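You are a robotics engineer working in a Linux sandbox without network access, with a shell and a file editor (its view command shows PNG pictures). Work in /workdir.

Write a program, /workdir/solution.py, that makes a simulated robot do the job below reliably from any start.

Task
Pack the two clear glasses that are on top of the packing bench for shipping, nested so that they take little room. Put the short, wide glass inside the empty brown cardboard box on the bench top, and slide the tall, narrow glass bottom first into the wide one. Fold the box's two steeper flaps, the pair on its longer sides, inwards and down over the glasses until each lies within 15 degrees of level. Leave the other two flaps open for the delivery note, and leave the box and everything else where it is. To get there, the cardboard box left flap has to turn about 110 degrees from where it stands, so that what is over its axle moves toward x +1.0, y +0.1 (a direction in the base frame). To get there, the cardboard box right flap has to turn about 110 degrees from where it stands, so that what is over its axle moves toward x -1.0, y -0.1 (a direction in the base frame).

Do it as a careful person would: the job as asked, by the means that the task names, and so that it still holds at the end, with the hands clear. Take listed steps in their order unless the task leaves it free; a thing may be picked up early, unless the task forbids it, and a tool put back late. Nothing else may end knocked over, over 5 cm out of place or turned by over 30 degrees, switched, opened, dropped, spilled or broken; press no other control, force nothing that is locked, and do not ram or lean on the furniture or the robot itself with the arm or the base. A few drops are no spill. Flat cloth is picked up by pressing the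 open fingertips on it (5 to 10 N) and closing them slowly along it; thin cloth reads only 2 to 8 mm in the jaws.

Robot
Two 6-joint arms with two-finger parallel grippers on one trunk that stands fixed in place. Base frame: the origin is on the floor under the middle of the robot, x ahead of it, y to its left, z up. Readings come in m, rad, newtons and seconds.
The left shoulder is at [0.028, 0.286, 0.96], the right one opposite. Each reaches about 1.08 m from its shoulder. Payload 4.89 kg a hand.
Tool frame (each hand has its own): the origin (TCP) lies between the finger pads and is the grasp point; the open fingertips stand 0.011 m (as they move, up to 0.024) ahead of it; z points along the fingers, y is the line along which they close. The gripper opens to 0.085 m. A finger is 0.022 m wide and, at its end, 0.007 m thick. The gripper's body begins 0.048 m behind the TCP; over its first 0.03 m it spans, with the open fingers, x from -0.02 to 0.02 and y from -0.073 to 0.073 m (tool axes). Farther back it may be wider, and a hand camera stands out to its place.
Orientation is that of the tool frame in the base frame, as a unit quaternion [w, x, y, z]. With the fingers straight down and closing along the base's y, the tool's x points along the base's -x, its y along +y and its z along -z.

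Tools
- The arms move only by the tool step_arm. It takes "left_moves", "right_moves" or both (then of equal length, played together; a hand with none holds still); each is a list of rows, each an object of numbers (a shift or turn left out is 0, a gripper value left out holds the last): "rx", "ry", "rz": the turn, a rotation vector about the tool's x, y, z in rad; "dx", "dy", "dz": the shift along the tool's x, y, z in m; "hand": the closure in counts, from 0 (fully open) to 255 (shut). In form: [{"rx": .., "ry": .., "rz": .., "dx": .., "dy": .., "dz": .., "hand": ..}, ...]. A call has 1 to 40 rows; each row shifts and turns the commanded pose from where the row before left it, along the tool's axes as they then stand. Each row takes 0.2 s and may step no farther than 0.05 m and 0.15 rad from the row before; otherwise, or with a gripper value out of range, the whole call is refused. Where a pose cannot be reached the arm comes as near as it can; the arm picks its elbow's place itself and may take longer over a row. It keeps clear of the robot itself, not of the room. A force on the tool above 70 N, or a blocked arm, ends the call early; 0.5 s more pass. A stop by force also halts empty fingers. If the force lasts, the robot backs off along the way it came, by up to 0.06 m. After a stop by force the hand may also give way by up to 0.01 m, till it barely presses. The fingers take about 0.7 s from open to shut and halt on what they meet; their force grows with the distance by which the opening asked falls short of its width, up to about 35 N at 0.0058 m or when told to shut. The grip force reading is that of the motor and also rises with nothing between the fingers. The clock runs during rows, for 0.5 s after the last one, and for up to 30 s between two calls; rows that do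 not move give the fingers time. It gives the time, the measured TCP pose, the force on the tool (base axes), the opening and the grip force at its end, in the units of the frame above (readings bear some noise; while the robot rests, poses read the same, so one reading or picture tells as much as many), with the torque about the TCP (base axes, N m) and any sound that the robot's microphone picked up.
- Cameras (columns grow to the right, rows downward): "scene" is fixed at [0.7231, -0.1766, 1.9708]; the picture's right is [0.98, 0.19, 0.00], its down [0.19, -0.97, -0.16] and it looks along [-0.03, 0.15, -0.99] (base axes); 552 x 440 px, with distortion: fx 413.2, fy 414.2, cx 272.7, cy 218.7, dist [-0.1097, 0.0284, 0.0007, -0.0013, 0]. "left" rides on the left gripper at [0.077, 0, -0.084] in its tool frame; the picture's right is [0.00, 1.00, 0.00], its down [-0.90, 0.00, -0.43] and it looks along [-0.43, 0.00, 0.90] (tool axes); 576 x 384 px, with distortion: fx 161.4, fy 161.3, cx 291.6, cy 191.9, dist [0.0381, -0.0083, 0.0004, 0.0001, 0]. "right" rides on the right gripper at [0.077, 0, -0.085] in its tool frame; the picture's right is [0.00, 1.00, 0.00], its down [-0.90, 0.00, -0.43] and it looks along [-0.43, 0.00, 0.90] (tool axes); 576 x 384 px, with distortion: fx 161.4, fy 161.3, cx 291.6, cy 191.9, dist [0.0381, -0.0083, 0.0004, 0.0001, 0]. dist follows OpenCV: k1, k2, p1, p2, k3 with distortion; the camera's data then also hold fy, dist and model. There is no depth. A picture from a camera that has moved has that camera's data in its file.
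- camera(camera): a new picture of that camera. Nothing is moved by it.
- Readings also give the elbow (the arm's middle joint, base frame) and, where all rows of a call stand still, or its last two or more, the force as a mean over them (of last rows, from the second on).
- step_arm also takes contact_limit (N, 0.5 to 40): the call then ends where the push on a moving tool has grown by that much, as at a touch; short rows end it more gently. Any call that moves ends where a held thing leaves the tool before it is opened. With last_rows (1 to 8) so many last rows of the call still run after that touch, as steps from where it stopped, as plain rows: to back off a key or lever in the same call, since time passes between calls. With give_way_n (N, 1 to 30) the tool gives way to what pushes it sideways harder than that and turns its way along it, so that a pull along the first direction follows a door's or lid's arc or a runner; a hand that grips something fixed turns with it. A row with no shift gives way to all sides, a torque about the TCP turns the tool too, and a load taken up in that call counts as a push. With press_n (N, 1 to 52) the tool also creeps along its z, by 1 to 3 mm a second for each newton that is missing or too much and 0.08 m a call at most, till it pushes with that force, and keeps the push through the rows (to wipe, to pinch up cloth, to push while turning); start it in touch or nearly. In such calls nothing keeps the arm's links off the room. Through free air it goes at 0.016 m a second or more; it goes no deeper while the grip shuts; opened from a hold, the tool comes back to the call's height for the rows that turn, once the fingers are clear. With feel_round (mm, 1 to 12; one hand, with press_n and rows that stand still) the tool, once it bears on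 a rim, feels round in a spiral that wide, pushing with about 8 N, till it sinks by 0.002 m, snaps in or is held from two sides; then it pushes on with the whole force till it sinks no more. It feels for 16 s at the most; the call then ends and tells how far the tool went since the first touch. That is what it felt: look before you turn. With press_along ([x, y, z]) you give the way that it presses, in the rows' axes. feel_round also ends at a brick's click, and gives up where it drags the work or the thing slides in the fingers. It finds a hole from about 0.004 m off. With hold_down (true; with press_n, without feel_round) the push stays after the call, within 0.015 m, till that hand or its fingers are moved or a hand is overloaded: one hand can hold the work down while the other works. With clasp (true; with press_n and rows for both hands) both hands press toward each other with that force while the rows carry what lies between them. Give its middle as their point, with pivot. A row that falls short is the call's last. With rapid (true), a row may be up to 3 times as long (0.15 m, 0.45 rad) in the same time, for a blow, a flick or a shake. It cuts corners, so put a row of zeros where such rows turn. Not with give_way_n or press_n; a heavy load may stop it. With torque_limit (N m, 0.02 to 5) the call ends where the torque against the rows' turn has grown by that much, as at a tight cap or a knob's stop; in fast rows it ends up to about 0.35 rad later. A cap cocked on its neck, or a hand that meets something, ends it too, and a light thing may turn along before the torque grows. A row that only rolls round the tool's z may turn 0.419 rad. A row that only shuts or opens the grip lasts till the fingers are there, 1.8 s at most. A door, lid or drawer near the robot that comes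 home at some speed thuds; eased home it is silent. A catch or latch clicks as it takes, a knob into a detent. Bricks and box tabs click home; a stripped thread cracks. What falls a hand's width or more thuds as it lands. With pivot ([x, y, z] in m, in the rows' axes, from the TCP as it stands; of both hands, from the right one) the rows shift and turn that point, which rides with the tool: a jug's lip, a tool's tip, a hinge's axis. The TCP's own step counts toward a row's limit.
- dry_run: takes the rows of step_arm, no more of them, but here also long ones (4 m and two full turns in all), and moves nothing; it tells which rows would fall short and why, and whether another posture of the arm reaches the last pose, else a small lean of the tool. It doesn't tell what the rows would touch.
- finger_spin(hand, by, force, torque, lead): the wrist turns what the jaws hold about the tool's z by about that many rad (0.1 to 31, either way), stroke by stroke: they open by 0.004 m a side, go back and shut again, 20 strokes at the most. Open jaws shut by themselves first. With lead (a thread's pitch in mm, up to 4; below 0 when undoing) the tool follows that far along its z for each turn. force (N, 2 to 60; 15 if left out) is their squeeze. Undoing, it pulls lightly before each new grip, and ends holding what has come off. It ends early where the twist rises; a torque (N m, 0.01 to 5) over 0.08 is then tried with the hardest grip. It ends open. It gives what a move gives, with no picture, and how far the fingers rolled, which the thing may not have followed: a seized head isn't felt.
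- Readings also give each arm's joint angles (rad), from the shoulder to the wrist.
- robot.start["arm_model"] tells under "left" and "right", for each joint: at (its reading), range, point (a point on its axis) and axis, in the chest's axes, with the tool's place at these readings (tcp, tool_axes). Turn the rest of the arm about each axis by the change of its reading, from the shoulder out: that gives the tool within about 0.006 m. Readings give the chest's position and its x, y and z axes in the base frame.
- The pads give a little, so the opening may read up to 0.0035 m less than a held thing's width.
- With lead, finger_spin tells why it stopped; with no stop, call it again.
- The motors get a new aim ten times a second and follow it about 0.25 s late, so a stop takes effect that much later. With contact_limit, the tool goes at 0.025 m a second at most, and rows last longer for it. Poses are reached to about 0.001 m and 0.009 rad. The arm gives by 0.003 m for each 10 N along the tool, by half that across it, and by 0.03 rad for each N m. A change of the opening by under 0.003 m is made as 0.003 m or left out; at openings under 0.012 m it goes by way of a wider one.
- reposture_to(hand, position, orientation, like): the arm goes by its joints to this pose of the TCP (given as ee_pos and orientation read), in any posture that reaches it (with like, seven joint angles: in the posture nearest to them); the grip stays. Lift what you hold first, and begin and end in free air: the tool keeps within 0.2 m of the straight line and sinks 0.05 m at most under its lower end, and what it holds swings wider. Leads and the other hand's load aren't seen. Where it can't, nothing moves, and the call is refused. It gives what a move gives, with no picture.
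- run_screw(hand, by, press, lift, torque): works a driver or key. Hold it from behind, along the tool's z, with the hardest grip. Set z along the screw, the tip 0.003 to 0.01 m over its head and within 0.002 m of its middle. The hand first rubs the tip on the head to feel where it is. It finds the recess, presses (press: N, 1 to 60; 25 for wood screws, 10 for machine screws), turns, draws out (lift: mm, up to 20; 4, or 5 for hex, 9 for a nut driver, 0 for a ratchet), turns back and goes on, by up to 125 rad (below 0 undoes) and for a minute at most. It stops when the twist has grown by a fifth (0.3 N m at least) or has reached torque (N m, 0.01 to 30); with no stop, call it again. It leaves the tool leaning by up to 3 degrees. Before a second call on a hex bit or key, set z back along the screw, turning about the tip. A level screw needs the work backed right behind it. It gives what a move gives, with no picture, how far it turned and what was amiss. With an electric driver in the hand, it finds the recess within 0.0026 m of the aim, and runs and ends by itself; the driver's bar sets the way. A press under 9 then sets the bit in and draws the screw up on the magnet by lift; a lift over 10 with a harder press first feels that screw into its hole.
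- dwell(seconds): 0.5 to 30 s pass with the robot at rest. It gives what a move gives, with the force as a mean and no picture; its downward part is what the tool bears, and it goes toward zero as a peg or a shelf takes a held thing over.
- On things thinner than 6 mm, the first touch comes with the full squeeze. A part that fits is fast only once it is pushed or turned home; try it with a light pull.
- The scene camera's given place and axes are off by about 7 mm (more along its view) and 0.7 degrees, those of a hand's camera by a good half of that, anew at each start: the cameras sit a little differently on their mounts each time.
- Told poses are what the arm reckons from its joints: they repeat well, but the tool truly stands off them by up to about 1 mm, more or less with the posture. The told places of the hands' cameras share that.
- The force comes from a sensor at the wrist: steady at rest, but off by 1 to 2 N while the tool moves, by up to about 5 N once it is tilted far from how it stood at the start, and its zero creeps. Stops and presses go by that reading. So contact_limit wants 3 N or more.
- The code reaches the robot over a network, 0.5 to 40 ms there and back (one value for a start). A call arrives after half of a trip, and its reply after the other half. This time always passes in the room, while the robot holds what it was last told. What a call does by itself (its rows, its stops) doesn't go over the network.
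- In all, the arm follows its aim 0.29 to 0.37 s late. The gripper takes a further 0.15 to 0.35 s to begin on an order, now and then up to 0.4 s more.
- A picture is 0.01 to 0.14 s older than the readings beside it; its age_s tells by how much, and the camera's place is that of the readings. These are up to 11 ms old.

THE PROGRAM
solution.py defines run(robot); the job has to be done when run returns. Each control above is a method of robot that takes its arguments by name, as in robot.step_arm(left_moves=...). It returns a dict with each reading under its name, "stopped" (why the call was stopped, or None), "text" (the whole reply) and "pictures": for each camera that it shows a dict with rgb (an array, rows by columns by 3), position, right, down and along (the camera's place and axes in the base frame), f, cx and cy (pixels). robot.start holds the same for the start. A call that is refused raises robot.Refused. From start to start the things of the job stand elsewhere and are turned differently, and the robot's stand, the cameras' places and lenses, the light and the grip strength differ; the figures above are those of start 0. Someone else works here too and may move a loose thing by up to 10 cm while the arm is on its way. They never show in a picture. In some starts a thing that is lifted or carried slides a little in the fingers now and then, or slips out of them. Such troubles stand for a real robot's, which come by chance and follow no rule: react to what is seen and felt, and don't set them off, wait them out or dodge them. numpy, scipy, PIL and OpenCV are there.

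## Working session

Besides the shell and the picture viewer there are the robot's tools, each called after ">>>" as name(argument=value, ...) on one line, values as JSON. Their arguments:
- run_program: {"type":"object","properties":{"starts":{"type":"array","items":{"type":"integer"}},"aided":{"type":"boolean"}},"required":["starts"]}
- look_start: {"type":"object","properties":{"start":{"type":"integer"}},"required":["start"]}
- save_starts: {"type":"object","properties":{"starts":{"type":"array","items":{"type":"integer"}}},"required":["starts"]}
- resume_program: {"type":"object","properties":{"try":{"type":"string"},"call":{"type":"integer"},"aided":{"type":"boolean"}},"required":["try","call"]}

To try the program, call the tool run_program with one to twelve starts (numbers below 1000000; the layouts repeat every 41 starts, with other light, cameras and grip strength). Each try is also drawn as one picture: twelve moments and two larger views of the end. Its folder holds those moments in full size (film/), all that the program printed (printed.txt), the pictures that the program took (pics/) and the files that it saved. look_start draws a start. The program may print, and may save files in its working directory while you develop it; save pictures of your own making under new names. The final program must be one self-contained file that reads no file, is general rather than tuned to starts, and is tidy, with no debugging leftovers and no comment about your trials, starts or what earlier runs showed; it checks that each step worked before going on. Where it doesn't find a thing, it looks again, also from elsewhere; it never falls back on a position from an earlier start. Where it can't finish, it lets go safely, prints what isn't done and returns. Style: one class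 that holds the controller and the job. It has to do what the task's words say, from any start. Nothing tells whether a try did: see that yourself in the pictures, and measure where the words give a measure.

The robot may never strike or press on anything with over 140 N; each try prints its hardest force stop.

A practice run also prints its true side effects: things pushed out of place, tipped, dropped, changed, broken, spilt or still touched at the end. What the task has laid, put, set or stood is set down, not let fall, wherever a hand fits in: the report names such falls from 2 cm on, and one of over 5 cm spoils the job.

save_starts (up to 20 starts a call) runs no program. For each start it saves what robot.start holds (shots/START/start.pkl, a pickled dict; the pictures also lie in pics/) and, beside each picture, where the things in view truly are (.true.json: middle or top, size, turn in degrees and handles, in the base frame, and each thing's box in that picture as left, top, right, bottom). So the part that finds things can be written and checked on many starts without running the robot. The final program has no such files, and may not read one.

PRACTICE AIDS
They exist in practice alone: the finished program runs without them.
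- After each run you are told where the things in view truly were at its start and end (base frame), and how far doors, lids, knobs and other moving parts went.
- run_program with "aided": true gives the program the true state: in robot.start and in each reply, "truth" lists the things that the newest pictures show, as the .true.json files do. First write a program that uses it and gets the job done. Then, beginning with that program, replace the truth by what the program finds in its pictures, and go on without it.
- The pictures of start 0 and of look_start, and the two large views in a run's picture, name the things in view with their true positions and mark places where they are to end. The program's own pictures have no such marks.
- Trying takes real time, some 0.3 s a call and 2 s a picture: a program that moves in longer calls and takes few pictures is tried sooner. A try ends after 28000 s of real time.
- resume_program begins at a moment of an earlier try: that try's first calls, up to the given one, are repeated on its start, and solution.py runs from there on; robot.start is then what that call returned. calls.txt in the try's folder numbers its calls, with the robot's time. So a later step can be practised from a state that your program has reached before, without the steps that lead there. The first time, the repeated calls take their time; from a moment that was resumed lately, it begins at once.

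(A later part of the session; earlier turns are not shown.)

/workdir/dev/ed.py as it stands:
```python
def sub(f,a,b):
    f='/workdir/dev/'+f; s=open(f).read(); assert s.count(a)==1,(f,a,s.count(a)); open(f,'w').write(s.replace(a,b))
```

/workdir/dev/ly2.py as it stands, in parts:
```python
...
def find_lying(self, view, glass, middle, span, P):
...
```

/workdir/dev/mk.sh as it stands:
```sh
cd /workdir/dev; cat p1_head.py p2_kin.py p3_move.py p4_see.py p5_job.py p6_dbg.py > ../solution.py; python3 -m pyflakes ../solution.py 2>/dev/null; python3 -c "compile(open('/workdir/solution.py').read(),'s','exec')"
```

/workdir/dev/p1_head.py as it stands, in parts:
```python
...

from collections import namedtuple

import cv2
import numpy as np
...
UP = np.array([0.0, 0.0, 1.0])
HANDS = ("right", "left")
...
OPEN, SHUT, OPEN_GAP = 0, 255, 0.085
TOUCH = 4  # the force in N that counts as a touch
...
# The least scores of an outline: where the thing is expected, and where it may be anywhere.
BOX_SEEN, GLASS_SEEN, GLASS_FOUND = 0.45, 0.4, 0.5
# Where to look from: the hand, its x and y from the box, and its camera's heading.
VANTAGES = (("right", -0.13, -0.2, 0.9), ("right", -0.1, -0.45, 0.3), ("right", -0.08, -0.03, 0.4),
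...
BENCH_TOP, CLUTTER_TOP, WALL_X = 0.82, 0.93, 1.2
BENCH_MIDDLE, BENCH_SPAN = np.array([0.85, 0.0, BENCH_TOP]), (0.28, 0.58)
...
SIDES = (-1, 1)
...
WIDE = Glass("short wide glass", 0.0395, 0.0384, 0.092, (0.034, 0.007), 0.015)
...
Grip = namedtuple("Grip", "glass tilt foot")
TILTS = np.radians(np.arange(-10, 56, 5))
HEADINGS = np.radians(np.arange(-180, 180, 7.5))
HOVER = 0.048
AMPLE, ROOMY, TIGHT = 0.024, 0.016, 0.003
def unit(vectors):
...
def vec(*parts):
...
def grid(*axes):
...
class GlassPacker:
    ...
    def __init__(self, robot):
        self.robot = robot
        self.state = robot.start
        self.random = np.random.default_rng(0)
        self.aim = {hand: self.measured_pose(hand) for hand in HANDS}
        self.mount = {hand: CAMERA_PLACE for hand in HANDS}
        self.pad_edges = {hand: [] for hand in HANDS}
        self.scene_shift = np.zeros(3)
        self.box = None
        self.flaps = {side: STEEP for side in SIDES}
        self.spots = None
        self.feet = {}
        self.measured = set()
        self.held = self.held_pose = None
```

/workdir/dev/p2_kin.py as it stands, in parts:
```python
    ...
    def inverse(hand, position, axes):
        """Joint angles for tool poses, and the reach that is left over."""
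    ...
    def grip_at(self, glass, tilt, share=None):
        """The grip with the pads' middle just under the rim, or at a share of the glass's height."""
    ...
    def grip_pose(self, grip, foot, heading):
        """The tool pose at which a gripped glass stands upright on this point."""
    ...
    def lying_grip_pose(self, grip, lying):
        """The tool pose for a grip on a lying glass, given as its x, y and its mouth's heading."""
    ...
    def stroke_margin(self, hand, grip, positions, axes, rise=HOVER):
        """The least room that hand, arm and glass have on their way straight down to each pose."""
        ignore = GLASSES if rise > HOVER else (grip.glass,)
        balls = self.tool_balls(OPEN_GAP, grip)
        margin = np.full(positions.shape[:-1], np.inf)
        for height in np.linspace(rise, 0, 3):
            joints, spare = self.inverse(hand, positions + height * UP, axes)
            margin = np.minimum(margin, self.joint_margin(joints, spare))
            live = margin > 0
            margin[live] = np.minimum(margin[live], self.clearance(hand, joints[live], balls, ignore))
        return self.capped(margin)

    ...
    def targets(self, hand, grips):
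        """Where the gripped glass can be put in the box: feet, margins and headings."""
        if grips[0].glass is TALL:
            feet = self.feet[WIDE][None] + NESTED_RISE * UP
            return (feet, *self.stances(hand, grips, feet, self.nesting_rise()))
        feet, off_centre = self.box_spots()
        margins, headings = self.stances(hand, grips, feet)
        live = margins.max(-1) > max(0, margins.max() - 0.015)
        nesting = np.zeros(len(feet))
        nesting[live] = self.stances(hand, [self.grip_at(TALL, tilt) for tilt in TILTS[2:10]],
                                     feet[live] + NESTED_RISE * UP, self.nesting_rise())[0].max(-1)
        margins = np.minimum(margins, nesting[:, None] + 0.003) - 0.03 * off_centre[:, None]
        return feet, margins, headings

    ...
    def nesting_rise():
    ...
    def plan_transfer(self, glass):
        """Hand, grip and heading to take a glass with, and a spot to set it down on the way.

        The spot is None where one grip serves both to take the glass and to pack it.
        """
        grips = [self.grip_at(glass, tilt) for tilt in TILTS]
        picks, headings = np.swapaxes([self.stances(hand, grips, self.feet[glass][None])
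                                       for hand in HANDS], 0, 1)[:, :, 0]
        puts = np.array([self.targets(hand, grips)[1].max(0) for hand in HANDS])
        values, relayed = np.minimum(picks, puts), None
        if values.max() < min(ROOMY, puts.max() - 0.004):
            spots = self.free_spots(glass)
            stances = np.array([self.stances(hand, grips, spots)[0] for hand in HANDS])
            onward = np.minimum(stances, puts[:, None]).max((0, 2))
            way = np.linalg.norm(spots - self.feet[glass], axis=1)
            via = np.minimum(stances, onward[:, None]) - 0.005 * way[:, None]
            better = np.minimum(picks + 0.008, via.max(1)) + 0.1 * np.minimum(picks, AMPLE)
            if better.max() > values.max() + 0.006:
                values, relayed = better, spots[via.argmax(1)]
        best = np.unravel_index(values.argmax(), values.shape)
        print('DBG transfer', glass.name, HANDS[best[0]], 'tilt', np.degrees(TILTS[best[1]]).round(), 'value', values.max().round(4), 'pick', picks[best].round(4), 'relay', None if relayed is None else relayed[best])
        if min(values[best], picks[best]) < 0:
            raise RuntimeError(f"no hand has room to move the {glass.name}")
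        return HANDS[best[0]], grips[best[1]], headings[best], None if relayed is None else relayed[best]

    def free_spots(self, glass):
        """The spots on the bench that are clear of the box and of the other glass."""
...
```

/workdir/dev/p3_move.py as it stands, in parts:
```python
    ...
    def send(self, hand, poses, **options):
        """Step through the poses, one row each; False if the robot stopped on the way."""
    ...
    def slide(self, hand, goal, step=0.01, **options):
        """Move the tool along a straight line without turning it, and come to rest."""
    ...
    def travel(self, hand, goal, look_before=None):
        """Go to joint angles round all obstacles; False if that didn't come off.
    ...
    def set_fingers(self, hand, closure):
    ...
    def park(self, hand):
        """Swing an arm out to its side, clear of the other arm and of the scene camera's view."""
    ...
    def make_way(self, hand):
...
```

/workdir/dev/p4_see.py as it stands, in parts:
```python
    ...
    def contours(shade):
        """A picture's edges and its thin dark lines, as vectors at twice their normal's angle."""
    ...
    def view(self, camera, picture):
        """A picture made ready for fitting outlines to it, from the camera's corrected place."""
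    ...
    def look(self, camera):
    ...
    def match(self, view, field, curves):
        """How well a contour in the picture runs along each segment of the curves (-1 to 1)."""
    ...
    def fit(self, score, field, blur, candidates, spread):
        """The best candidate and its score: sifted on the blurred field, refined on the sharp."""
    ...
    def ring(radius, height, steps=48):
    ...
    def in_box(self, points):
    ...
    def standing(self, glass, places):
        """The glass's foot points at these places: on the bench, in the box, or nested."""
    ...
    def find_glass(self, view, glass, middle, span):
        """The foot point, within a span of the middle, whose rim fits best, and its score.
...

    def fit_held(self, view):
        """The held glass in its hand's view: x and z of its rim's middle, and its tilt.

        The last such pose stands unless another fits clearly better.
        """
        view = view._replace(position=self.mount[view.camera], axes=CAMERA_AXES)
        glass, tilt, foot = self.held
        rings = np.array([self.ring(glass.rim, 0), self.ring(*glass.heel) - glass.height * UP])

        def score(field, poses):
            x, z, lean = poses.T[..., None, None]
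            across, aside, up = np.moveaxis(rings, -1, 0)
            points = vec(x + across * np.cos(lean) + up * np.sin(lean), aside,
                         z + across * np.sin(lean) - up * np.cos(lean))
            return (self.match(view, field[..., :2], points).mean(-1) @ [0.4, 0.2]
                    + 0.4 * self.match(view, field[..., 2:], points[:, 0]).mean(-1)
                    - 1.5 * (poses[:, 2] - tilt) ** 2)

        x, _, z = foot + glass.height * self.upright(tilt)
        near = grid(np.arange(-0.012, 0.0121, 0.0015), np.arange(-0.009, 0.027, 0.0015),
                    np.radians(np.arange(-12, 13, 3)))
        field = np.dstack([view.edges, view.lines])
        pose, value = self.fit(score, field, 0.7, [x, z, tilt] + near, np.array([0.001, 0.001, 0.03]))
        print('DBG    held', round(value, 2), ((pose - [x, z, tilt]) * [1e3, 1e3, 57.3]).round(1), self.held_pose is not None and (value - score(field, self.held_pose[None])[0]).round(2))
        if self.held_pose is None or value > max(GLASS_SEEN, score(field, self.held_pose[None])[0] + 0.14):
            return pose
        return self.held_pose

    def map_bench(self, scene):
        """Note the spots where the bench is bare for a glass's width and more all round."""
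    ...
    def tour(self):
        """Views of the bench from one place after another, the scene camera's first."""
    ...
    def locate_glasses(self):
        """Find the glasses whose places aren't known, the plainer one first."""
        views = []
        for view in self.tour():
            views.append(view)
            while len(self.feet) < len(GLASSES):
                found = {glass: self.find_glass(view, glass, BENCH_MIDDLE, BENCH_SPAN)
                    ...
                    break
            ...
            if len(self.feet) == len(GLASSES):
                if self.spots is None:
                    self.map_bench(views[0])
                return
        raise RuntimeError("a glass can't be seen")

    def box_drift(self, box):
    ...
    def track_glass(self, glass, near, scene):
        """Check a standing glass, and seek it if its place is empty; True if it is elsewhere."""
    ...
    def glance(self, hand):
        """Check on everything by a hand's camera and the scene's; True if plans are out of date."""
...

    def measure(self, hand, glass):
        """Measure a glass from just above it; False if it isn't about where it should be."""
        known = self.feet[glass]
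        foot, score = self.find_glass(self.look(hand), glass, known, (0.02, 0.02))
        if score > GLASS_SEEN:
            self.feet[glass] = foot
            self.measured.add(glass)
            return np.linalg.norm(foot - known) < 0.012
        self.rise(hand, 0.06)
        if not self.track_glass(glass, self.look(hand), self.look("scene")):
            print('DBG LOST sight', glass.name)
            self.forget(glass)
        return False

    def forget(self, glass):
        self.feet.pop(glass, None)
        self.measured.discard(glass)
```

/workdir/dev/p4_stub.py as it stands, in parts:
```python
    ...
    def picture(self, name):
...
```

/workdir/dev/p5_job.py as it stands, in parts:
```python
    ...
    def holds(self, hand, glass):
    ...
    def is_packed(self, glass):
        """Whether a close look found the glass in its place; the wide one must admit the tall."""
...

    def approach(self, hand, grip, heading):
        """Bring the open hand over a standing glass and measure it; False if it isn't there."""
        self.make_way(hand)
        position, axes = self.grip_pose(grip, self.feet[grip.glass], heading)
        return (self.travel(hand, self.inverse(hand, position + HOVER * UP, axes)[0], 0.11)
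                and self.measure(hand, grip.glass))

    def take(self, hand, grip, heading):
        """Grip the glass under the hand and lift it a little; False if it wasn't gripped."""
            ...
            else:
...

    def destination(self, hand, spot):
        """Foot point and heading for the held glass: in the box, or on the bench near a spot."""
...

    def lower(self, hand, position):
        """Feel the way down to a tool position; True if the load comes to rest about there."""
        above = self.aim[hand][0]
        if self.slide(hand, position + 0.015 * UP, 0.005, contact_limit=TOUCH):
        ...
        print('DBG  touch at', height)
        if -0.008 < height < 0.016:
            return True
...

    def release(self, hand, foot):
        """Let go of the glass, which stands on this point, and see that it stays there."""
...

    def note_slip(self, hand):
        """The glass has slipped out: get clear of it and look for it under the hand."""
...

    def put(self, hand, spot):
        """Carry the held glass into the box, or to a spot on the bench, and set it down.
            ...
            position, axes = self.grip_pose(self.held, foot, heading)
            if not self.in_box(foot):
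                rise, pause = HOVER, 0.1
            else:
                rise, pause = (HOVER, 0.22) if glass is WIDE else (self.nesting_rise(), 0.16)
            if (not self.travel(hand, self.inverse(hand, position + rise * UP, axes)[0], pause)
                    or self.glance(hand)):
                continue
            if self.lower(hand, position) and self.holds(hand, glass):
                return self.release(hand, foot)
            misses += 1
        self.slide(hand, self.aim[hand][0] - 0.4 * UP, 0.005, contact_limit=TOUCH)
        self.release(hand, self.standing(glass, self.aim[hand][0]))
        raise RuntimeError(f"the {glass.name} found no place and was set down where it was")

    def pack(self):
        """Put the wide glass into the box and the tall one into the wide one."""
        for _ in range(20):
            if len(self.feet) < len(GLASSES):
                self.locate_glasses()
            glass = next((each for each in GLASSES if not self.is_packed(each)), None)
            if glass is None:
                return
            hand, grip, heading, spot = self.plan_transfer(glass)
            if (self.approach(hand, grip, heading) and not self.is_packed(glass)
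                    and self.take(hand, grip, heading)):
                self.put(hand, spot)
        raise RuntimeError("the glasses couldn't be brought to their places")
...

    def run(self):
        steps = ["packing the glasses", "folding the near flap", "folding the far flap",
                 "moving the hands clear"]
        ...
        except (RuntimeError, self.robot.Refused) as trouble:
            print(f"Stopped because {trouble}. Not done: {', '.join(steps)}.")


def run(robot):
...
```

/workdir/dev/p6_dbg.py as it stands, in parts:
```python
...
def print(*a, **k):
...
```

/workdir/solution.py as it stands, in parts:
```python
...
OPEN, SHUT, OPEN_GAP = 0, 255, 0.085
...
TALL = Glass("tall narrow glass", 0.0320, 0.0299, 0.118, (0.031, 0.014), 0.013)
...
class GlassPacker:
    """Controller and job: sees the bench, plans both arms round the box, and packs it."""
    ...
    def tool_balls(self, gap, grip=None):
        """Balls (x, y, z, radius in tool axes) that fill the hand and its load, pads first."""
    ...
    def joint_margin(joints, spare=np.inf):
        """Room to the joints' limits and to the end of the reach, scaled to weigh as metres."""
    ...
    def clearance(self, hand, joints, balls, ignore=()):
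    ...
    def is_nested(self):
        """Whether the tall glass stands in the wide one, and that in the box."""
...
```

View /workdir/view/m.png

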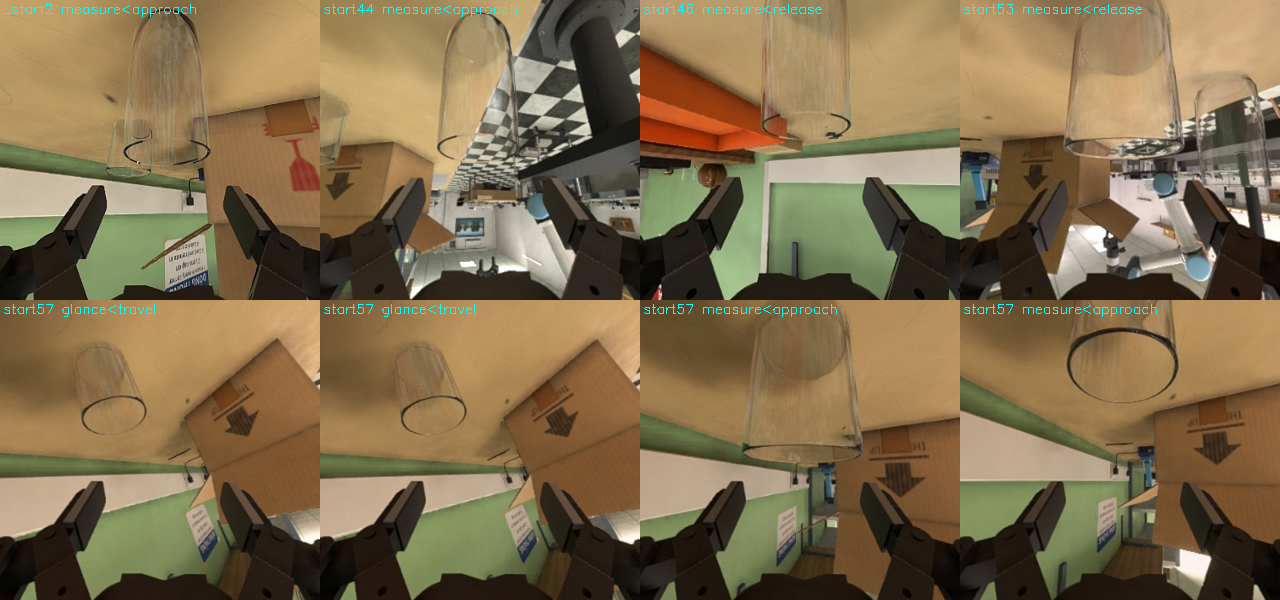

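```bash
cd /workdir/dev; python3 - <<'E'
from ed import sub
sub('p1_head.py','''TILTS = np.radians(np.arange(-10, 56, 5))
''','''TILTS = np.radians([-55, -40, -25, *range(-10, 56, 5)])
NESTING_TILTS = np.radians(np.arange(0, 36, 5))
LOW_CAMERA = np.radians(-15)  # tilted beyond this, the hand fits under a flap but sees poorly
# Grips for a lying glass, as tilt and share of its height. Only the first can stand it up.
LYING_GRIPS = ((-0.96, 0.8), (1.57, 0.5), (-1.57, 0.5), (2.18, 0.2))
''')
sub('p1_head.py','''BOX_SEEN, GLASS_SEEN, GLASS_FOUND = 0.45, 0.4, 0.5
''','''BOX_SEEN, GLASS_SEEN, GLASS_FOUND, LYING_SEEN = 0.45, 0.4, 0.5, 0.26
''')
sub('p1_head.py','''        self.spots = None
''','''        self.first_scene = self.spots = None
''')
sub('p2_kin.py','live = margin > 0\n','live = margin > -TIGHT\n')
sub('p2_kin.py','for tilt in TILTS[2:10]]','for tilt in NESTING_TILTS]')
sub('p2_kin.py','''        puts = np.array([self.targets(hand, grips)[1].max(0) for hand in HANDS])
''','''        picks = np.minimum(picks, np.where(TILTS < LOW_CAMERA, TIGHT, np.inf))
        puts = np.array([self.targets(hand, grips)[1].max(0) for hand in HANDS])
''')
sub('p2_kin.py','if min(values[best], picks[best]) < 0:','if min(values[best], picks[best]) < -TIGHT:')

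sub('p4_see.py','''    def fit_held(self, view):''','''    def find_lying(self, view, glass, middle, span):
        """The x, y and mouth's heading at which a glass on its side fits best, and its score."""
        heel_radius, heel_height = glass.heel
        half = glass.height / 2
        ends = np.array([self.ring(0.83 * glass.radius, -half, 16), self.ring(glass.rim, half, 16)])
        sides = vec(np.outer(SIDES, np.linspace(heel_radius, glass.rim, 7)), 0,
                    np.linspace(heel_height - half, half, 7))

        def score(field, poses):
            centres = vec(poses[:, 0], poses[:, 1], BENCH_TOP + glass.radius)
            along = vec(np.cos(poses[:, 2]), np.sin(poses[:, 2]), 0)
            across = unit(np.cross(along, centres - view.position))
            axes = np.stack([across, np.cross(along, across), along], 1)[:, None]
            flanks, rings = (self.match(view, field, centres[:, None, None] + curves @ axes).mean(-1)
                             for curves in (sides, ends))
            return 0.3 * flanks.min(-1) + 0.2 * flanks.mean(-1) + 0.5 * rings.mean(-1)

        field, spread = 0.4 * view.edges + 0.6 * view.lines, np.array([0.002, 0.002, 0.05])
        poses = grid(*(np.arange(-reach, reach, 0.005) for reach in span), np.arange(20) * np.pi / 20)
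        pose, _ = self.fit(score, field, 1.0, middle * [1, 1, 0] + poses, spread)
        either_way = grid(*[np.linspace(-0.008, 0.008, 9)] * 2, [0, np.pi])
        pose, value = self.fit(score, field, 0.5, pose + either_way, spread)
        print('DBG    lying', view.camera, round(value, 2), pose.round(4))
        return pose, value

    def fit_held(self, view):''')
sub('p4_see.py','''                if self.spots is None:
                    self.map_bench(views[0])
                return
        raise RuntimeError("a glass can't be seen")
''','''                if self.first_scene is None:
                    self.first_scene = views[0]
                    self.map_bench(self.first_scene)
                return
        raise RuntimeError("a glass can't be seen standing anywhere")

    def locate_fallen(self):
        """A missing glass and its pose if it seems to lie on its side, else None.

        It is faint then, so it is sought in what has darkened since the first scene picture.
        """
        scene = next(self.tour())
        edges, lines = self.contours(5 * np.minimum(scene.shade - self.first_scene.shade, 0.03))
        for glass in (each for each in GLASSES if each not in self.feet):
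            lying, score = self.find_lying(scene._replace(edges=edges, lines=lines), glass,
                                           BENCH_MIDDLE, BENCH_SPAN)
            rival = self.find_glass(scene, glass, BENCH_MIDDLE, BENCH_SPAN)[1]
            if score - LYING_SEEN > max(rival - GLASS_FOUND, 0):
                return glass, lying
        return None
''')
s=open('p4_see.py').read()
a=s.index('    def measure(self'); b=s.index('    def forget(')
s=s[:a]+'''    def measure(self, hand, glass):
        """Measure a glass from just above it; False if it isn't about where it should be."""
        known = self.feet[glass]
        for _ in range(2):
            foot, score = self.find_glass(self.look(hand), glass, known, (0.02, 0.02))
            if score > GLASS_SEEN:
                self.feet[glass] = foot
                self.measured.add(glass)
                return np.linalg.norm(foot - known) < 0.012
            self.rise(hand, 0.035)
        if not self.track_glass(glass, self.look(hand), self.look("scene")):
            print('DBG LOST sight', glass.name)
            self.forget(glass)
        return False

'''+s[b:]
open('p4_see.py','w').write(s)

s=open('p5_job.py').read()
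a=s.index('    def take(self'); b=s.index('    def destination(')
s=s[:a]+'''    def take(self, hand, grip, position, axes):
        """Go down to a tool pose, grip the glass there and lift it; False if it wasn't gripped."""
        line_up = np.linspace(self.aim[hand][0], position + HOVER * UP, 4)[[1, 2, 3, 3]]
        if (self.send(hand, [(point, axes) for point in line_up])
                and self.slide(hand, position, 0.005, contact_limit=TOUCH)):
            self.set_fingers(hand, SHUT)
        if not self.holds(hand, grip.glass):
            self.let_go(hand)
            return False
        self.held, self.held_pose = grip, None
        if grip.glass in self.feet and grip.tilt > LOW_CAMERA:
            self.held_pose = self.fit_held(self.look(hand))
        self.forget(grip.glass)
        self.rise(hand, HOVER)
        return True

    def let_go(self, hand):
        self.held = None
        self.set_fingers(hand, OPEN)
        self.rise(hand, HOVER)

    def set_down(self, hand):
        """Lower the held glass right where it is, till it touches, and let go of it."""
        if self.holds(hand, self.held.glass):
            self.slide(hand, self.aim[hand][0] - 0.4 * UP, 0.004, contact_limit=TOUCH)
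        self.let_go(hand)

'''+s[b:]
a=s.index('    def release(self'); b=s.index('    def note_slip(')
s=s[:a]+s[b:]
open('p5_job.py','w').write(s)
sub('p5_job.py','''    def lower(self, hand, position):
        """Feel the way down to a tool position; True if the load comes to rest about there."""
''','''    def lower(self, hand, position, leeway):
        """Feel the way down to a tool position; True if the load comes to rest about there."""
''')
sub('p5_job.py','if -0.008 < height < 0.016:','if -leeway / 2 < height < leeway:')
sub('p5_job.py','''            if not self.in_box(foot):
                rise, pause = HOVER, 0.1
            else:
                rise, pause = (HOVER, 0.22) if glass is WIDE else (self.nesting_rise(), 0.16)
''','''            if not self.in_box(foot):
                rise, pause, leeway = HOVER, 0.1, 0.032
            elif glass is WIDE:
                rise, pause, leeway = HOVER, 0.22, 0.016
            else:
                rise, pause, leeway = self.nesting_rise(), 0.16, 0.016
''')
sub('p5_job.py','''            if self.lower(hand, position) and self.holds(hand, glass):
                return self.release(hand, foot)
            misses += 1
        self.slide(hand, self.aim[hand][0] - 0.4 * UP, 0.005, contact_limit=TOUCH)
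        self.release(hand, self.standing(glass, self.aim[hand][0]))
        raise RuntimeError(f"the {glass.name} found no place and was set down where it was")
''','''            if self.lower(hand, position, leeway) and self.holds(hand, glass):
                self.feet[glass] = foot
                self.let_go(hand)
                self.measure(hand, glass)
                return
            misses += 1
        self.set_down(hand)

    def lay_down(self, hand):
        """Lay the held glass on an open part of the bench, turned so that it can be stood up."""
        glass = self.held.glass
        spots = self.free_spots(glass)
        openness = (np.linalg.norm(spots[:, None] - spots, axis=-1) < 0.1).sum(1)
        spots = spots[np.argsort(-openness)[:12]]
        poses = vec(spots[:, :1], spots[:, 1:2], HEADINGS).reshape(-1, 3)
        margins = [self.stroke_margin(hand, grip, *self.lying_grip_pose(grip, poses))
                   for grip in (self.held, self.grip_at(glass, *LYING_GRIPS[0]))]
        position, axes = self.lying_grip_pose(self.held, poses[np.min(margins, 0).argmax()])
        self.hover(hand, position, axes)
        self.set_down(hand)

    def rescue(self, glass, lying):
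        """Stand up a lying glass, or lay it where that can be done; False if it can't be had."""
        for index, shape in enumerate(np.repeat(LYING_GRIPS, 2, axis=0)):
            grip, expected = self.grip_at(glass, *shape), lying
            position, axes = self.lying_grip_pose(grip, lying)
            margin, hand = max((self.stroke_margin(each, grip, position[None], axes)[0], each)
                               for each in HANDS)
            print('DBG rescue', shape, hand, margin.round(4))
            if margin < 0 or not self.hover(hand, position, axes):
                continue
            lying, score = self.find_lying(self.look(hand), glass, lying, (0.03, 0.03))
            if score < LYING_SEEN:
                return False
            if (np.linalg.norm((lying - expected)[:2]) < 0.015 and np.cos(lying - expected)[2] > 0.993
                    and self.take(hand, grip, *self.lying_grip_pose(grip, lying))):
                if index < 2:
                    self.put(hand, self.aim[hand][0])
                else:
                    self.lay_down(hand)
                return True
        return False
''')
sub('p5_job.py','''    def approach(self, hand, grip, heading):
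        """Bring the open hand over a standing glass and measure it; False if it isn't there."""
        self.make_way(hand)
        position, axes = self.grip_pose(grip, self.feet[grip.glass], heading)
        return (self.travel(hand, self.inverse(hand, position + HOVER * UP, axes)[0], 0.11)
                and self.measure(hand, grip.glass))
''','''    def hover(self, hand, position, axes, look_before=None, rise=HOVER):
        """Travel to just above a tool pose; False if that didn't come off."""
        self.make_way(hand)
        return self.travel(hand, self.inverse(hand, position + rise * UP, axes)[0], look_before)
''')
sub('p5_job.py','''            if (not self.travel(hand, self.inverse(hand, position + rise * UP, axes)[0], pause)
                    or self.glance(hand)):
''','''            if not self.hover(hand, position, axes, pause, rise) or self.glance(hand):
''')
sub('p5_job.py','''        for _ in range(20):
            if len(self.feet) < len(GLASSES):
                self.locate_glasses()
''','''        self.locate_glasses()
        for _ in range(20):
            if len(self.feet) < len(GLASSES):
                fallen = self.locate_fallen()
                if fallen is not None and self.rescue(*fallen):
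                    continue
                self.locate_glasses()
''')
sub('p5_job.py','''            if (self.approach(hand, grip, heading) and not self.is_packed(glass)
                    and self.take(hand, grip, heading)):
''','''            if (self.hover(hand, *self.grip_pose(grip, self.feet[glass], heading), 0.11)
                    and self.measure(hand, glass) and not self.is_packed(glass)
                    and self.take(hand, grip, *self.grip_pose(grip, self.feet[glass], heading))):
''')
sub('p5_job.py','''            print(f"Stopped because {trouble}. Not done: {', '.join(steps)}.")
''','''            print(f"Stopped because {trouble}. Not done: {', '.join(steps)}.")
            self.withdraw()
''')
sub('p5_job.py','''    def run(self):
''','''    def withdraw(self):
        """Set down what a hand still holds, and get both hands clear as far as that goes."""
        for hand in HANDS:
            with suppress(RuntimeError, self.robot.Refused):
                if self.held is not None and self.holds(hand, self.held.glass):
                    self.set_down(hand)
                self.park(hand)

    def run(self):
''')
sub('p1_head.py','from collections import namedtuple\n','from collections import namedtuple\nfrom contextlib import suppress\n')
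E
sh mk.sh
```

```text
(no output)
```

>>> run_program(starts=[0,17])

```text
start 0: the program ran to its end; ended at 223 s after 118 calls; force stops 0; side effects: none; picture: runs/015_start0/film.png
truly, at the start (base frame, m): tea glass middle [0.998, -0.206, 0.866], turned -99.0 degrees; cardboard box middle [0.879, 0.043, 0.906], turned 4.0 degrees; drinking glass middle [0.876, -0.28, 0.879], turned -41.0 degrees; cardboard box left flap middle [0.751, 0.035, 1.048], turned to 25.0 degrees (shut -90.0, open 60.0); cardboard box right flap middle [1.007, 0.051, 1.048], turned to 25.0 degrees (shut -90.0, open 60.0); cardboard box front flap middle [0.89, -0.131, 1.027], turned to 60.0 degrees (shut -90.0, open 60.0)
truly, at the end (base frame, m): cardboard box middle [0.879, 0.043, 0.906], turned 4.0 degrees; cardboard box left flap middle [0.838, 0.04, 0.993], turned to -90.0 degrees (shut -90.0, open 60.0); cardboard box right flap middle [0.92, 0.046, 0.995], turned to -87.9 degrees (shut -90.0, open 60.0)
truly, parts that move: cardboard box left flap turns from -90 (shut) to 60 (open) degrees: 25 at the start, -90 to 25 on the way, -90 at the end; cardboard box right flap turns from -90 (shut) to 60 (open) degrees: 25 at the start, -87.9 to 25.1 on the way, -87.9 at the end; cardboard box front flap turns from -90 (shut) to 60 (open) degrees: 60 at the start, 60 to 60 on the way, 60 at the end; cardboard box back flap turns from -90 (shut) to 60 (open) degrees: 60 at the start, 60 to 60 on the way, 60 at the end; hire remotes drawer slides from 0 (shut) to 312 (open) mm: 0 at the start, 0 to 0 on the way, 0 at the end; brackets drawer slides from 0 (shut) to 312 (open) mm: 0 at the start, 0 to 0 on the way, 0 at the end; bag sealer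 arm turns from 36 (shut) to 0 (open) degrees: 36 at the start, 36 to 36 on the way, 36 at the end
DBG slid short wide glass [2.9 2.4 1.9]
DBG slid short wide glass [3.4 0.7 0.2]
Done: the glasses are nested in the box and both steep flaps lie level.

start 17: the program ran to its end; ended at 213 s after 107 calls; force stops 0; side effects: none; picture: runs/015_start17/film.png
truly, at the start (base frame, m): tea glass middle [0.974, 0.023, 0.866], turned -133.0 degrees; cardboard box middle [0.819, 0.226, 0.906], turned 91.0 degrees; drinking glass middle [0.84, -0.004, 0.879], turned -139.0 degrees; cardboard box left flap middle [0.821, 0.098, 1.048], turned to 25.0 degrees (shut -90.0, open 60.0); cardboard box right flap middle [0.817, 0.354, 1.048], turned to 25.0 degrees (shut -90.0, open 60.0); cardboard box back flap middle [0.645, 0.224, 1.027], turned to 60.0 degrees (shut -90.0, open 60.0)
truly, at the end (base frame, m): cardboard box middle [0.819, 0.226, 0.906], turned 91.0 degrees; cardboard box left flap middle [0.82, 0.185, 0.995], turned to -87.9 degrees (shut -90.0, open 60.0); cardboard box right flap middle [0.819, 0.267, 0.993], turned to -90.0 degrees (shut -90.0, open 60.0)
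truly, parts that move: cardboard box left flap turns from -90 (shut) to 60 (open) degrees: 25 at the start, -87.9 to 25.1 on the way, -87.9 at the end; cardboard box right flap turns from -90 (shut) to 60 (open) degrees: 25 at the start, -90 to 25 on the way, -90 at the end; cardboard box back flap turns from -90 (shut) to 60 (open) degrees: 60 at the start, 60 to 60 on the way, 60 at the end; cardboard box front flap turns from -90 (shut) to 60 (open) degrees: 60 at the start, 60 to 60 on the way, 60 at the end; brackets drawer slides from 0 (shut) to 312 (open) mm: 0 at the start, 0 to 0 on the way, 0 at the end; hire remotes drawer slides from 0 (shut) to 312 (open) mm: 0 at the start, 0 to 0 on the way, 0 at the end; bag sealer arm turns from 36 (shut) to 0 (open) degrees: 36 at the start, 36 to 36 on the way, 36 at the end
DBG glass moved short wide glass right [0.974 0.024 0.82 ] [ 0.943 -0.035  0.82 ]
DBG slid tall narrow glass [-0.5  4.5 -0.7]
Done: the glasses are nested in the box and both steep flaps lie level.
```

```bash
cd /workdir/dev; cat > ex4.py <<'E'

_take=GlassPacker.take
def _drop(self,hand,grip,position,axes):
    r=_take(self,hand,grip,position,axes)
    if r and grip.glass is TALL and not hasattr(self,'dropped'):
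        self.dropped=1
        rng=np.random.default_rng(int(self.box[0]*1e5))
        p,a=self.aim[hand]; f=p+a@grip.foot
        for _ in range(200):
            h=rng.uniform(0,2*np.pi); ang=rng.uniform(.6,.75)
            poses=[]
            for k in range(1,8):
                R=Rotation.from_rotvec(ang*k/7*np.array([np.cos(h),np.sin(h),0])).as_matrix()
                poses.append((f+R@(p-f)-.025*k/7*UP,R@a))
            j,sp=self.inverse(hand,np.array([q[0] for q in poses]),np.array([q[1] for q in poses]))
            end=poses[-1][0]
            if end[0]>.72 and self.joint_margin(j,sp).min()>0 and self.clearance(hand,j,self.tool_balls(OPEN_GAP,grip)).min()>.008: break
        else: print('no tip'); return r
        self.send(hand,poses); self.set_fingers(hand,OPEN); self.send(hand,[self.aim[hand]]*5)
        self.rise(hand,.02); self.set_fingers(hand,SHUT)
        T=[t for t in self.robot.camera(camera='scene')['truth'] if t['name']=='drinking glass']
        print('tipped',T and (T[0]['centre'],T[0]['yaw']))
    return r
GlassPacker.take=_drop
_p=GlassPacker.pack
def _pack(self):
    _p(self); print('nested',self.is_nested(),self.state['t']); raise RuntimeError('test over')
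GlassPacker.pack=_pack
E
sh mk.sh; cat ex4.py >> ../solution.py
```

```text
(no output)
```

>>> run_program(starts=[42,44,45,47,51,54], aided=true)

```text
start 42: the program ran to its end; ended at 163 s after 86 calls; force stops 0; side effects: none; picture: runs/016_start42/film.png
truly, at the start (base frame, m): tea glass middle [0.984, -0.326, 0.866], turned 168.0 degrees; cardboard box middle [0.756, 0.173, 0.906], turned -122.0 degrees; drinking glass middle [0.706, -0.302, 0.879], turned 160.0 degrees; cardboard box left flap middle [0.823, 0.282, 1.048], turned to 25.0 degrees (shut -90.0, open 60.0); cardboard box right flap middle [0.689, 0.064, 1.048], turned to 25.0 degrees (shut -90.0, open 60.0); cardboard box front flap middle [0.607, 0.264, 1.027], turned to 60.0 degrees (shut -90.0, open 60.0)
truly, at the end (base frame, m): tea glass middle [0.757, 0.169, 0.872], turned -43.0 degrees; cardboard box middle [0.756, 0.173, 0.906], turned -122.0 degrees; drinking glass middle [0.756, 0.168, 0.897], turned 31.0 degrees; cardboard box left flap middle [0.823, 0.282, 1.048], turned to 25.0 degrees (shut -90.0, open 60.0); cardboard box right flap middle [0.689, 0.064, 1.048], turned to 25.0 degrees (shut -90.0, open 60.0); cardboard box front flap middle [0.607, 0.264, 1.027], turned to 60.0 degrees (shut -90.0, open 60.0)
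truly, parts that move: cardboard box left flap turns from -90 (shut) to 60 (open) degrees: 25 at the start, 25 to 25 on the way, 25 at the end; cardboard box right flap turns from -90 (shut) to 60 (open) degrees: 25 at the start, 25 to 25 on the way, 25 at the end; cardboard box front flap turns from -90 (shut) to 60 (open) degrees: 60 at the start, 60 to 60 on the way, 60 at the end; cardboard box back flap turns from -90 (shut) to 60 (open) degrees: 60 at the start, 60 to 60 on the way, 60 at the end; hire remotes drawer slides from 0 (shut) to 312 (open) mm: 0 at the start, 0 to 0 on the way, 0 at the end; brackets drawer slides from 0 (shut) to 312 (open) mm: 0 at the start, 0 to 0 on the way, 0 at the end; bag sealer arm turns from 36 (shut) to 0 (open) degrees: 36 at the start, 36 to 36 on the way, 36 at the end
DBG slid short wide glass [-0.1  1.  -2.6]
DBG slid short wide glass [-0.1 -0.4 -3.7]
DBG slid short wide glass [ 0.2  1.5 -2.5]
no tip
DBG slid tall narrow glass [-1.5  0.3  0.3]
nested True 157.4
Stopped because test over. Not done: packing the glasses, folding the near flap, folding the far flap, moving the hands clear.

start 44: the program ran to its end; ended at 127 s after 77 calls; force stops 0; side effects: none; picture: runs/016_start44/film.png
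truly, at the start (base frame, m): tea glass middle [0.865, -0.167, 0.866], turned -155.0 degrees; cardboard box middle [0.857, 0.125, 0.906], turned 117.0 degrees; drinking glass middle [0.652, -0.321, 0.879], turned 24.0 degrees; cardboard box left flap middle [0.914, 0.011, 1.048], turned to 25.0 degrees (shut -90.0, open 60.0); cardboard box right flap middle [0.8, 0.239, 1.048], turned to 25.0 degrees (shut -90.0, open 60.0); cardboard box back flap middle [0.701, 0.047, 1.027], turned to 60.0 degrees (shut -90.0, open 60.0)
truly, at the end (base frame, m): tea glass middle [0.822, 0.107, 0.872], turned -153.0 degrees; cardboard box middle [0.857, 0.125, 0.906], turned 117.0 degrees; drinking glass middle [0.822, 0.108, 0.897], turned -12.0 degrees; cardboard box left flap middle [0.914, 0.011, 1.048], turned to 25.1 degrees (shut -90.0, open 60.0); cardboard box right flap middle [0.8, 0.239, 1.048], turned to 25.1 degrees (shut -90.0, open 60.0)
truly, parts that move: cardboard box left flap turns from -90 (shut) to 60 (open) degrees: 25 at the start, 25 to 25.1 on the way, 25.1 at the end; cardboard box right flap turns from -90 (shut) to 60 (open) degrees: 25 at the start, 25 to 25.1 on the way, 25.1 at the end; cardboard box back flap turns from -90 (shut) to 60 (open) degrees: 60 at the start, 60 to 60 on the way, 60 at the end; cardboard box front flap turns from -90 (shut) to 60 (open) degrees: 60 at the start, 60 to 60 on the way, 60 at the end; hire remotes drawer slides from 0 (shut) to 312 (open) mm: 0 at the start, 0 to 0 on the way, 0 at the end; brackets drawer slides from 0 (shut) to 312 (open) mm: 0 at the start, 0 to 0 on the way, 0 at the end
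DBG LOST short wide glass [ 0.86511434 -0.16751808  0.86904885]
DBG glass moved short wide glass scene [ 0.865 -0.168  0.82 ] [ 0.911 -0.234  0.82 ]
no tip
DBG slid tall narrow glass [ 0.7  0.6 -2.8]
nested True 121.3
Stopped because test over. Not done: packing the glasses, folding the near flap, folding the far flap, moving the hands clear.

start 45: the program ran to its end; ended at 308 s after 158 calls; force stops 0; side effects: none; picture: runs/016_start45/film.png
truly, at the start (base frame, m): tea glass middle [0.932, -0.13, 0.866], turned -70.0 degrees; cardboard box middle [0.871, 0.108, 0.906], turned -129.0 degrees; drinking glass middle [0.875, -0.285, 0.879], turned 69.0 degrees; cardboard box left flap middle [0.951, 0.207, 1.048], turned to 25.0 degrees (shut -90.0, open 60.0); cardboard box right flap middle [0.791, 0.009, 1.048], turned to 25.0 degrees (shut -90.0, open 60.0)
truly, at the end (base frame, m): tea glass middle [0.869, 0.105, 0.872], turned 92.0 degrees; cardboard box middle [0.871, 0.108, 0.906], turned -129.0 degrees; drinking glass middle [0.87, 0.106, 0.897], turned 17.0 degrees; cardboard box left flap middle [0.951, 0.207, 1.048], turned to 25.0 degrees (shut -90.0, open 60.0); cardboard box right flap middle [0.791, 0.009, 1.048], turned to 25.0 degrees (shut -90.0, open 60.0)
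truly, parts that move: cardboard box left flap turns from -90 (shut) to 60 (open) degrees: 25 at the start, 25 to 25 on the way, 25 at the end; cardboard box right flap turns from -90 (shut) to 60 (open) degrees: 25 at the start, 25 to 25 on the way, 25 at the end; cardboard box back flap turns from -90 (shut) to 60 (open) degrees: 60 at the start, 60 to 60 on the way, 60 at the end; cardboard box front flap turns from -90 (shut) to 60 (open) degrees: 60 at the start, 60 to 60 on the way, 60 at the end; hire remotes drawer slides from 0 (shut) to 312 (open) mm: 0 at the start, 0 to 0 on the way, 0 at the end; brackets drawer slides from 0 (shut) to 312 (open) mm: 0 at the start, 0 to 0 on the way, 0 at the end; bag sealer arm turns from 36 (shut) to 0 (open) degrees: 36 at the start, 36 to 36 on the way, 36 at the end
DBG slid short wide glass [ -0.6  -0.5 -10. ]
tipped ([0.79, -0.364, 0.852], -93.0)
DBG LOST tall narrow glass [ 0.87580175 -0.28488775  0.86377471]
DBG LOST sight tall narrow glass
nested True 302.1
Stopped because test over. Not done: packing the glasses, folding the near flap, folding the far flap, moving the hands clear.

start 47: the program ran to its end; ended at 180 s after 101 calls; force stops 0; side effects: none; picture: runs/016_start47/film.png
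truly, at the start (base frame, m): tea glass middle [0.866, -0.389, 0.866], turned 161.0 degrees; cardboard box middle [0.782, 0.046, 0.906], turned -155.0 degrees; drinking glass middle [0.711, -0.233, 0.879], turned -108.0 degrees; cardboard box left flap middle [0.898, 0.099, 1.048], turned to 25.0 degrees (shut -90.0, open 60.0); cardboard box right flap middle [0.666, -0.007, 1.048], turned to 25.0 degrees (shut -90.0, open 60.0); cardboard box front flap middle [0.709, 0.205, 1.027], turned to 60.0 degrees (shut -90.0, open 60.0)
truly, at the end (base frame, m): tea glass middle [0.776, 0.038, 0.872], turned -132.0 degrees; cardboard box middle [0.782, 0.046, 0.906], turned -155.0 degrees; drinking glass middle [0.775, 0.039, 0.897], turned -116.0 degrees; cardboard box left flap middle [0.898, 0.099, 1.048], turned to 25.0 degrees (shut -90.0, open 60.0); cardboard box right flap middle [0.666, -0.007, 1.048], turned to 25.0 degrees (shut -90.0, open 60.0)
truly, parts that move: cardboard box left flap turns from -90 (shut) to 60 (open) degrees: 25 at the start, 25 to 25 on the way, 25 at the end; cardboard box right flap turns from -90 (shut) to 60 (open) degrees: 25 at the start, 25 to 25 on the way, 25 at the end; cardboard box front flap turns from -90 (shut) to 60 (open) degrees: 60 at the start, 60 to 60 on the way, 60 at the end; cardboard box back flap turns from -90 (shut) to 60 (open) degrees: 60 at the start, 60 to 60 on the way, 60 at the end; hire remotes drawer slides from 0 (shut) to 312 (open) mm: 0 at the start, 0 to 0 on the way, 0 at the end; brackets drawer slides from 0 (shut) to 312 (open) mm: 0 at the start, 0 to 0 on the way, 0 at the end
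tipped ([0.704, -0.313, 0.852], 20.0)
DBG LOST tall narrow glass [ 0.71074372 -0.23192697  0.86332815]
DBG LOST sight tall narrow glass
DBG slid tall narrow glass [ 0.7  0.5 -2. ]
nested True 173.1
Stopped because test over. Not done: packing the glasses, folding the near flap, folding the far flap, moving the hands clear.

start 51: the program ran to its end; ended at 186 s after 107 calls; force stops 0; side effects: none; picture: runs/016_start51/film.png
truly, at the start (base frame, m): tea glass middle [0.721, -0.391, 0.866], turned -75.0 degrees; cardboard box middle [0.775, 0.163, 0.906], turned 116.0 degrees; drinking glass middle [0.9, -0.201, 0.879], turned 24.0 degrees; cardboard box left flap middle [0.831, 0.048, 1.048], turned to 25.0 degrees (shut -90.0, open 60.0); cardboard box right flap middle [0.719, 0.278, 1.048], turned to 25.0 degrees (shut -90.0, open 60.0); cardboard box back flap middle [0.619, 0.086, 1.027], turned to 60.0 degrees (shut -90.0, open 60.0)
truly, at the end (base frame, m): tea glass middle [0.746, 0.169, 0.872], turned 158.0 degrees; cardboard box middle [0.775, 0.163, 0.906], turned 116.0 degrees; drinking glass middle [0.745, 0.168, 0.897], turned 168.0 degrees; cardboard box left flap middle [0.831, 0.048, 1.048], turned to 25.1 degrees (shut -90.0, open 60.0); cardboard box right flap middle [0.719, 0.278, 1.048], turned to 25.1 degrees (shut -90.0, open 60.0)
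truly, parts that move: cardboard box left flap turns from -90 (shut) to 60 (open) degrees: 25 at the start, 25 to 25.1 on the way, 25.1 at the end; cardboard box right flap turns from -90 (shut) to 60 (open) degrees: 25 at the start, 25 to 25.1 on the way, 25.1 at the end; cardboard box back flap turns from -90 (shut) to 60 (open) degrees: 60 at the start, 60 to 60 on the way, 60 at the end; cardboard box front flap turns from -90 (shut) to 60 (open) degrees: 60 at the start, 60 to 60 on the way, 60 at the end; hire remotes drawer slides from 0 (shut) to 312 (open) mm: 0 at the start, 0 to 0 on the way, 0 at the end; brackets drawer slides from 0 (shut) to 312 (open) mm: 0 at the start, 0 to 0 on the way, 0 at the end
tipped ([0.821, -0.265, 0.852], -57.0)
DBG LOST tall narrow glass [ 0.899636   -0.20071661  0.86308901]
DBG LOST sight tall narrow glass
DBG glass moved tall narrow glass scene [ 0.779 -0.28   0.82 ] [ 0.866 -0.247  0.82 ]
nested True 178.7
Stopped because test over. Not done: packing the glasses, folding the near flap, folding the far flap, moving the hands clear.

start 54: the program ran to its end; ended at 281 s after 162 calls; force stops 0; side effects: none; picture: runs/016_start54/film.png
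truly, at the start (base frame, m): tea glass middle [0.915, -0.114, 0.866], turned 138.0 degrees; cardboard box middle [0.82, 0.189, 0.906], turned -139.0 degrees; drinking glass middle [0.95, -0.381, 0.879], turned 151.0 degrees; cardboard box left flap middle [0.916, 0.273, 1.048], turned to 25.0 degrees (shut -90.0, open 60.0); cardboard box right flap middle [0.724, 0.105, 1.048], turned to 25.0 degrees (shut -90.0, open 60.0); cardboard box front flap middle [0.706, 0.321, 1.027], turned to 60.0 degrees (shut -90.0, open 60.0)
truly, at the end (base frame, m): tea glass middle [0.821, 0.2, 0.872], turned -131.0 degrees; cardboard box middle [0.82, 0.189, 0.906], turned -139.0 degrees; drinking glass middle [0.822, 0.201, 0.897], turned 29.0 degrees; cardboard box left flap middle [0.916, 0.273, 1.048], turned to 25.0 degrees (shut -90.0, open 60.0); cardboard box right flap middle [0.724, 0.105, 1.048], turned to 25.0 degrees (shut -90.0, open 60.0)
truly, parts that move: cardboard box left flap turns from -90 (shut) to 60 (open) degrees: 25 at the start, 25 to 25 on the way, 25 at the end; cardboard box right flap turns from -90 (shut) to 60 (open) degrees: 25 at the start, 25 to 25 on the way, 25 at the end; cardboard box front flap turns from -90 (shut) to 60 (open) degrees: 60 at the start, 60 to 60 on the way, 60 at the end; cardboard box back flap turns from -90 (shut) to 60 (open) degrees: 60 at the start, 60 to 60 on the way, 60 at the end; brackets drawer slides from 0 (shut) to 312 (open) mm: 0 at the start, 0 to 0 on the way, 0 at the end; hire remotes drawer slides from 0 (shut) to 312 (open) mm: 0 at the start, 0 to 0 on the way, 0 at the end; bag sealer arm turns from 36 (shut) to 0 (open) degrees: 36 at the start, 36 to 36 on the way, 36 at the end
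DBG glass moved tall narrow glass right [ 0.959 -0.379  0.82 ] [ 0.949 -0.381  0.82 ]
DBG glass moved short wide glass scene [ 0.75 -0.16  0.82] [ 0.787 -0.103  0.82 ]
tipped ([0.836, -0.36, 0.852], 34.0)
DBG LOST tall narrow glass [ 0.95128302 -0.38177988  0.86293119]
DBG LOST sight tall narrow glass
DBG slid tall narrow glass [ 0.1  4.6 -0.3]
nested True 275.2
Stopped because test over. Not done: packing the glasses, folding the near flap, folding the far flap, moving the hands clear.
```

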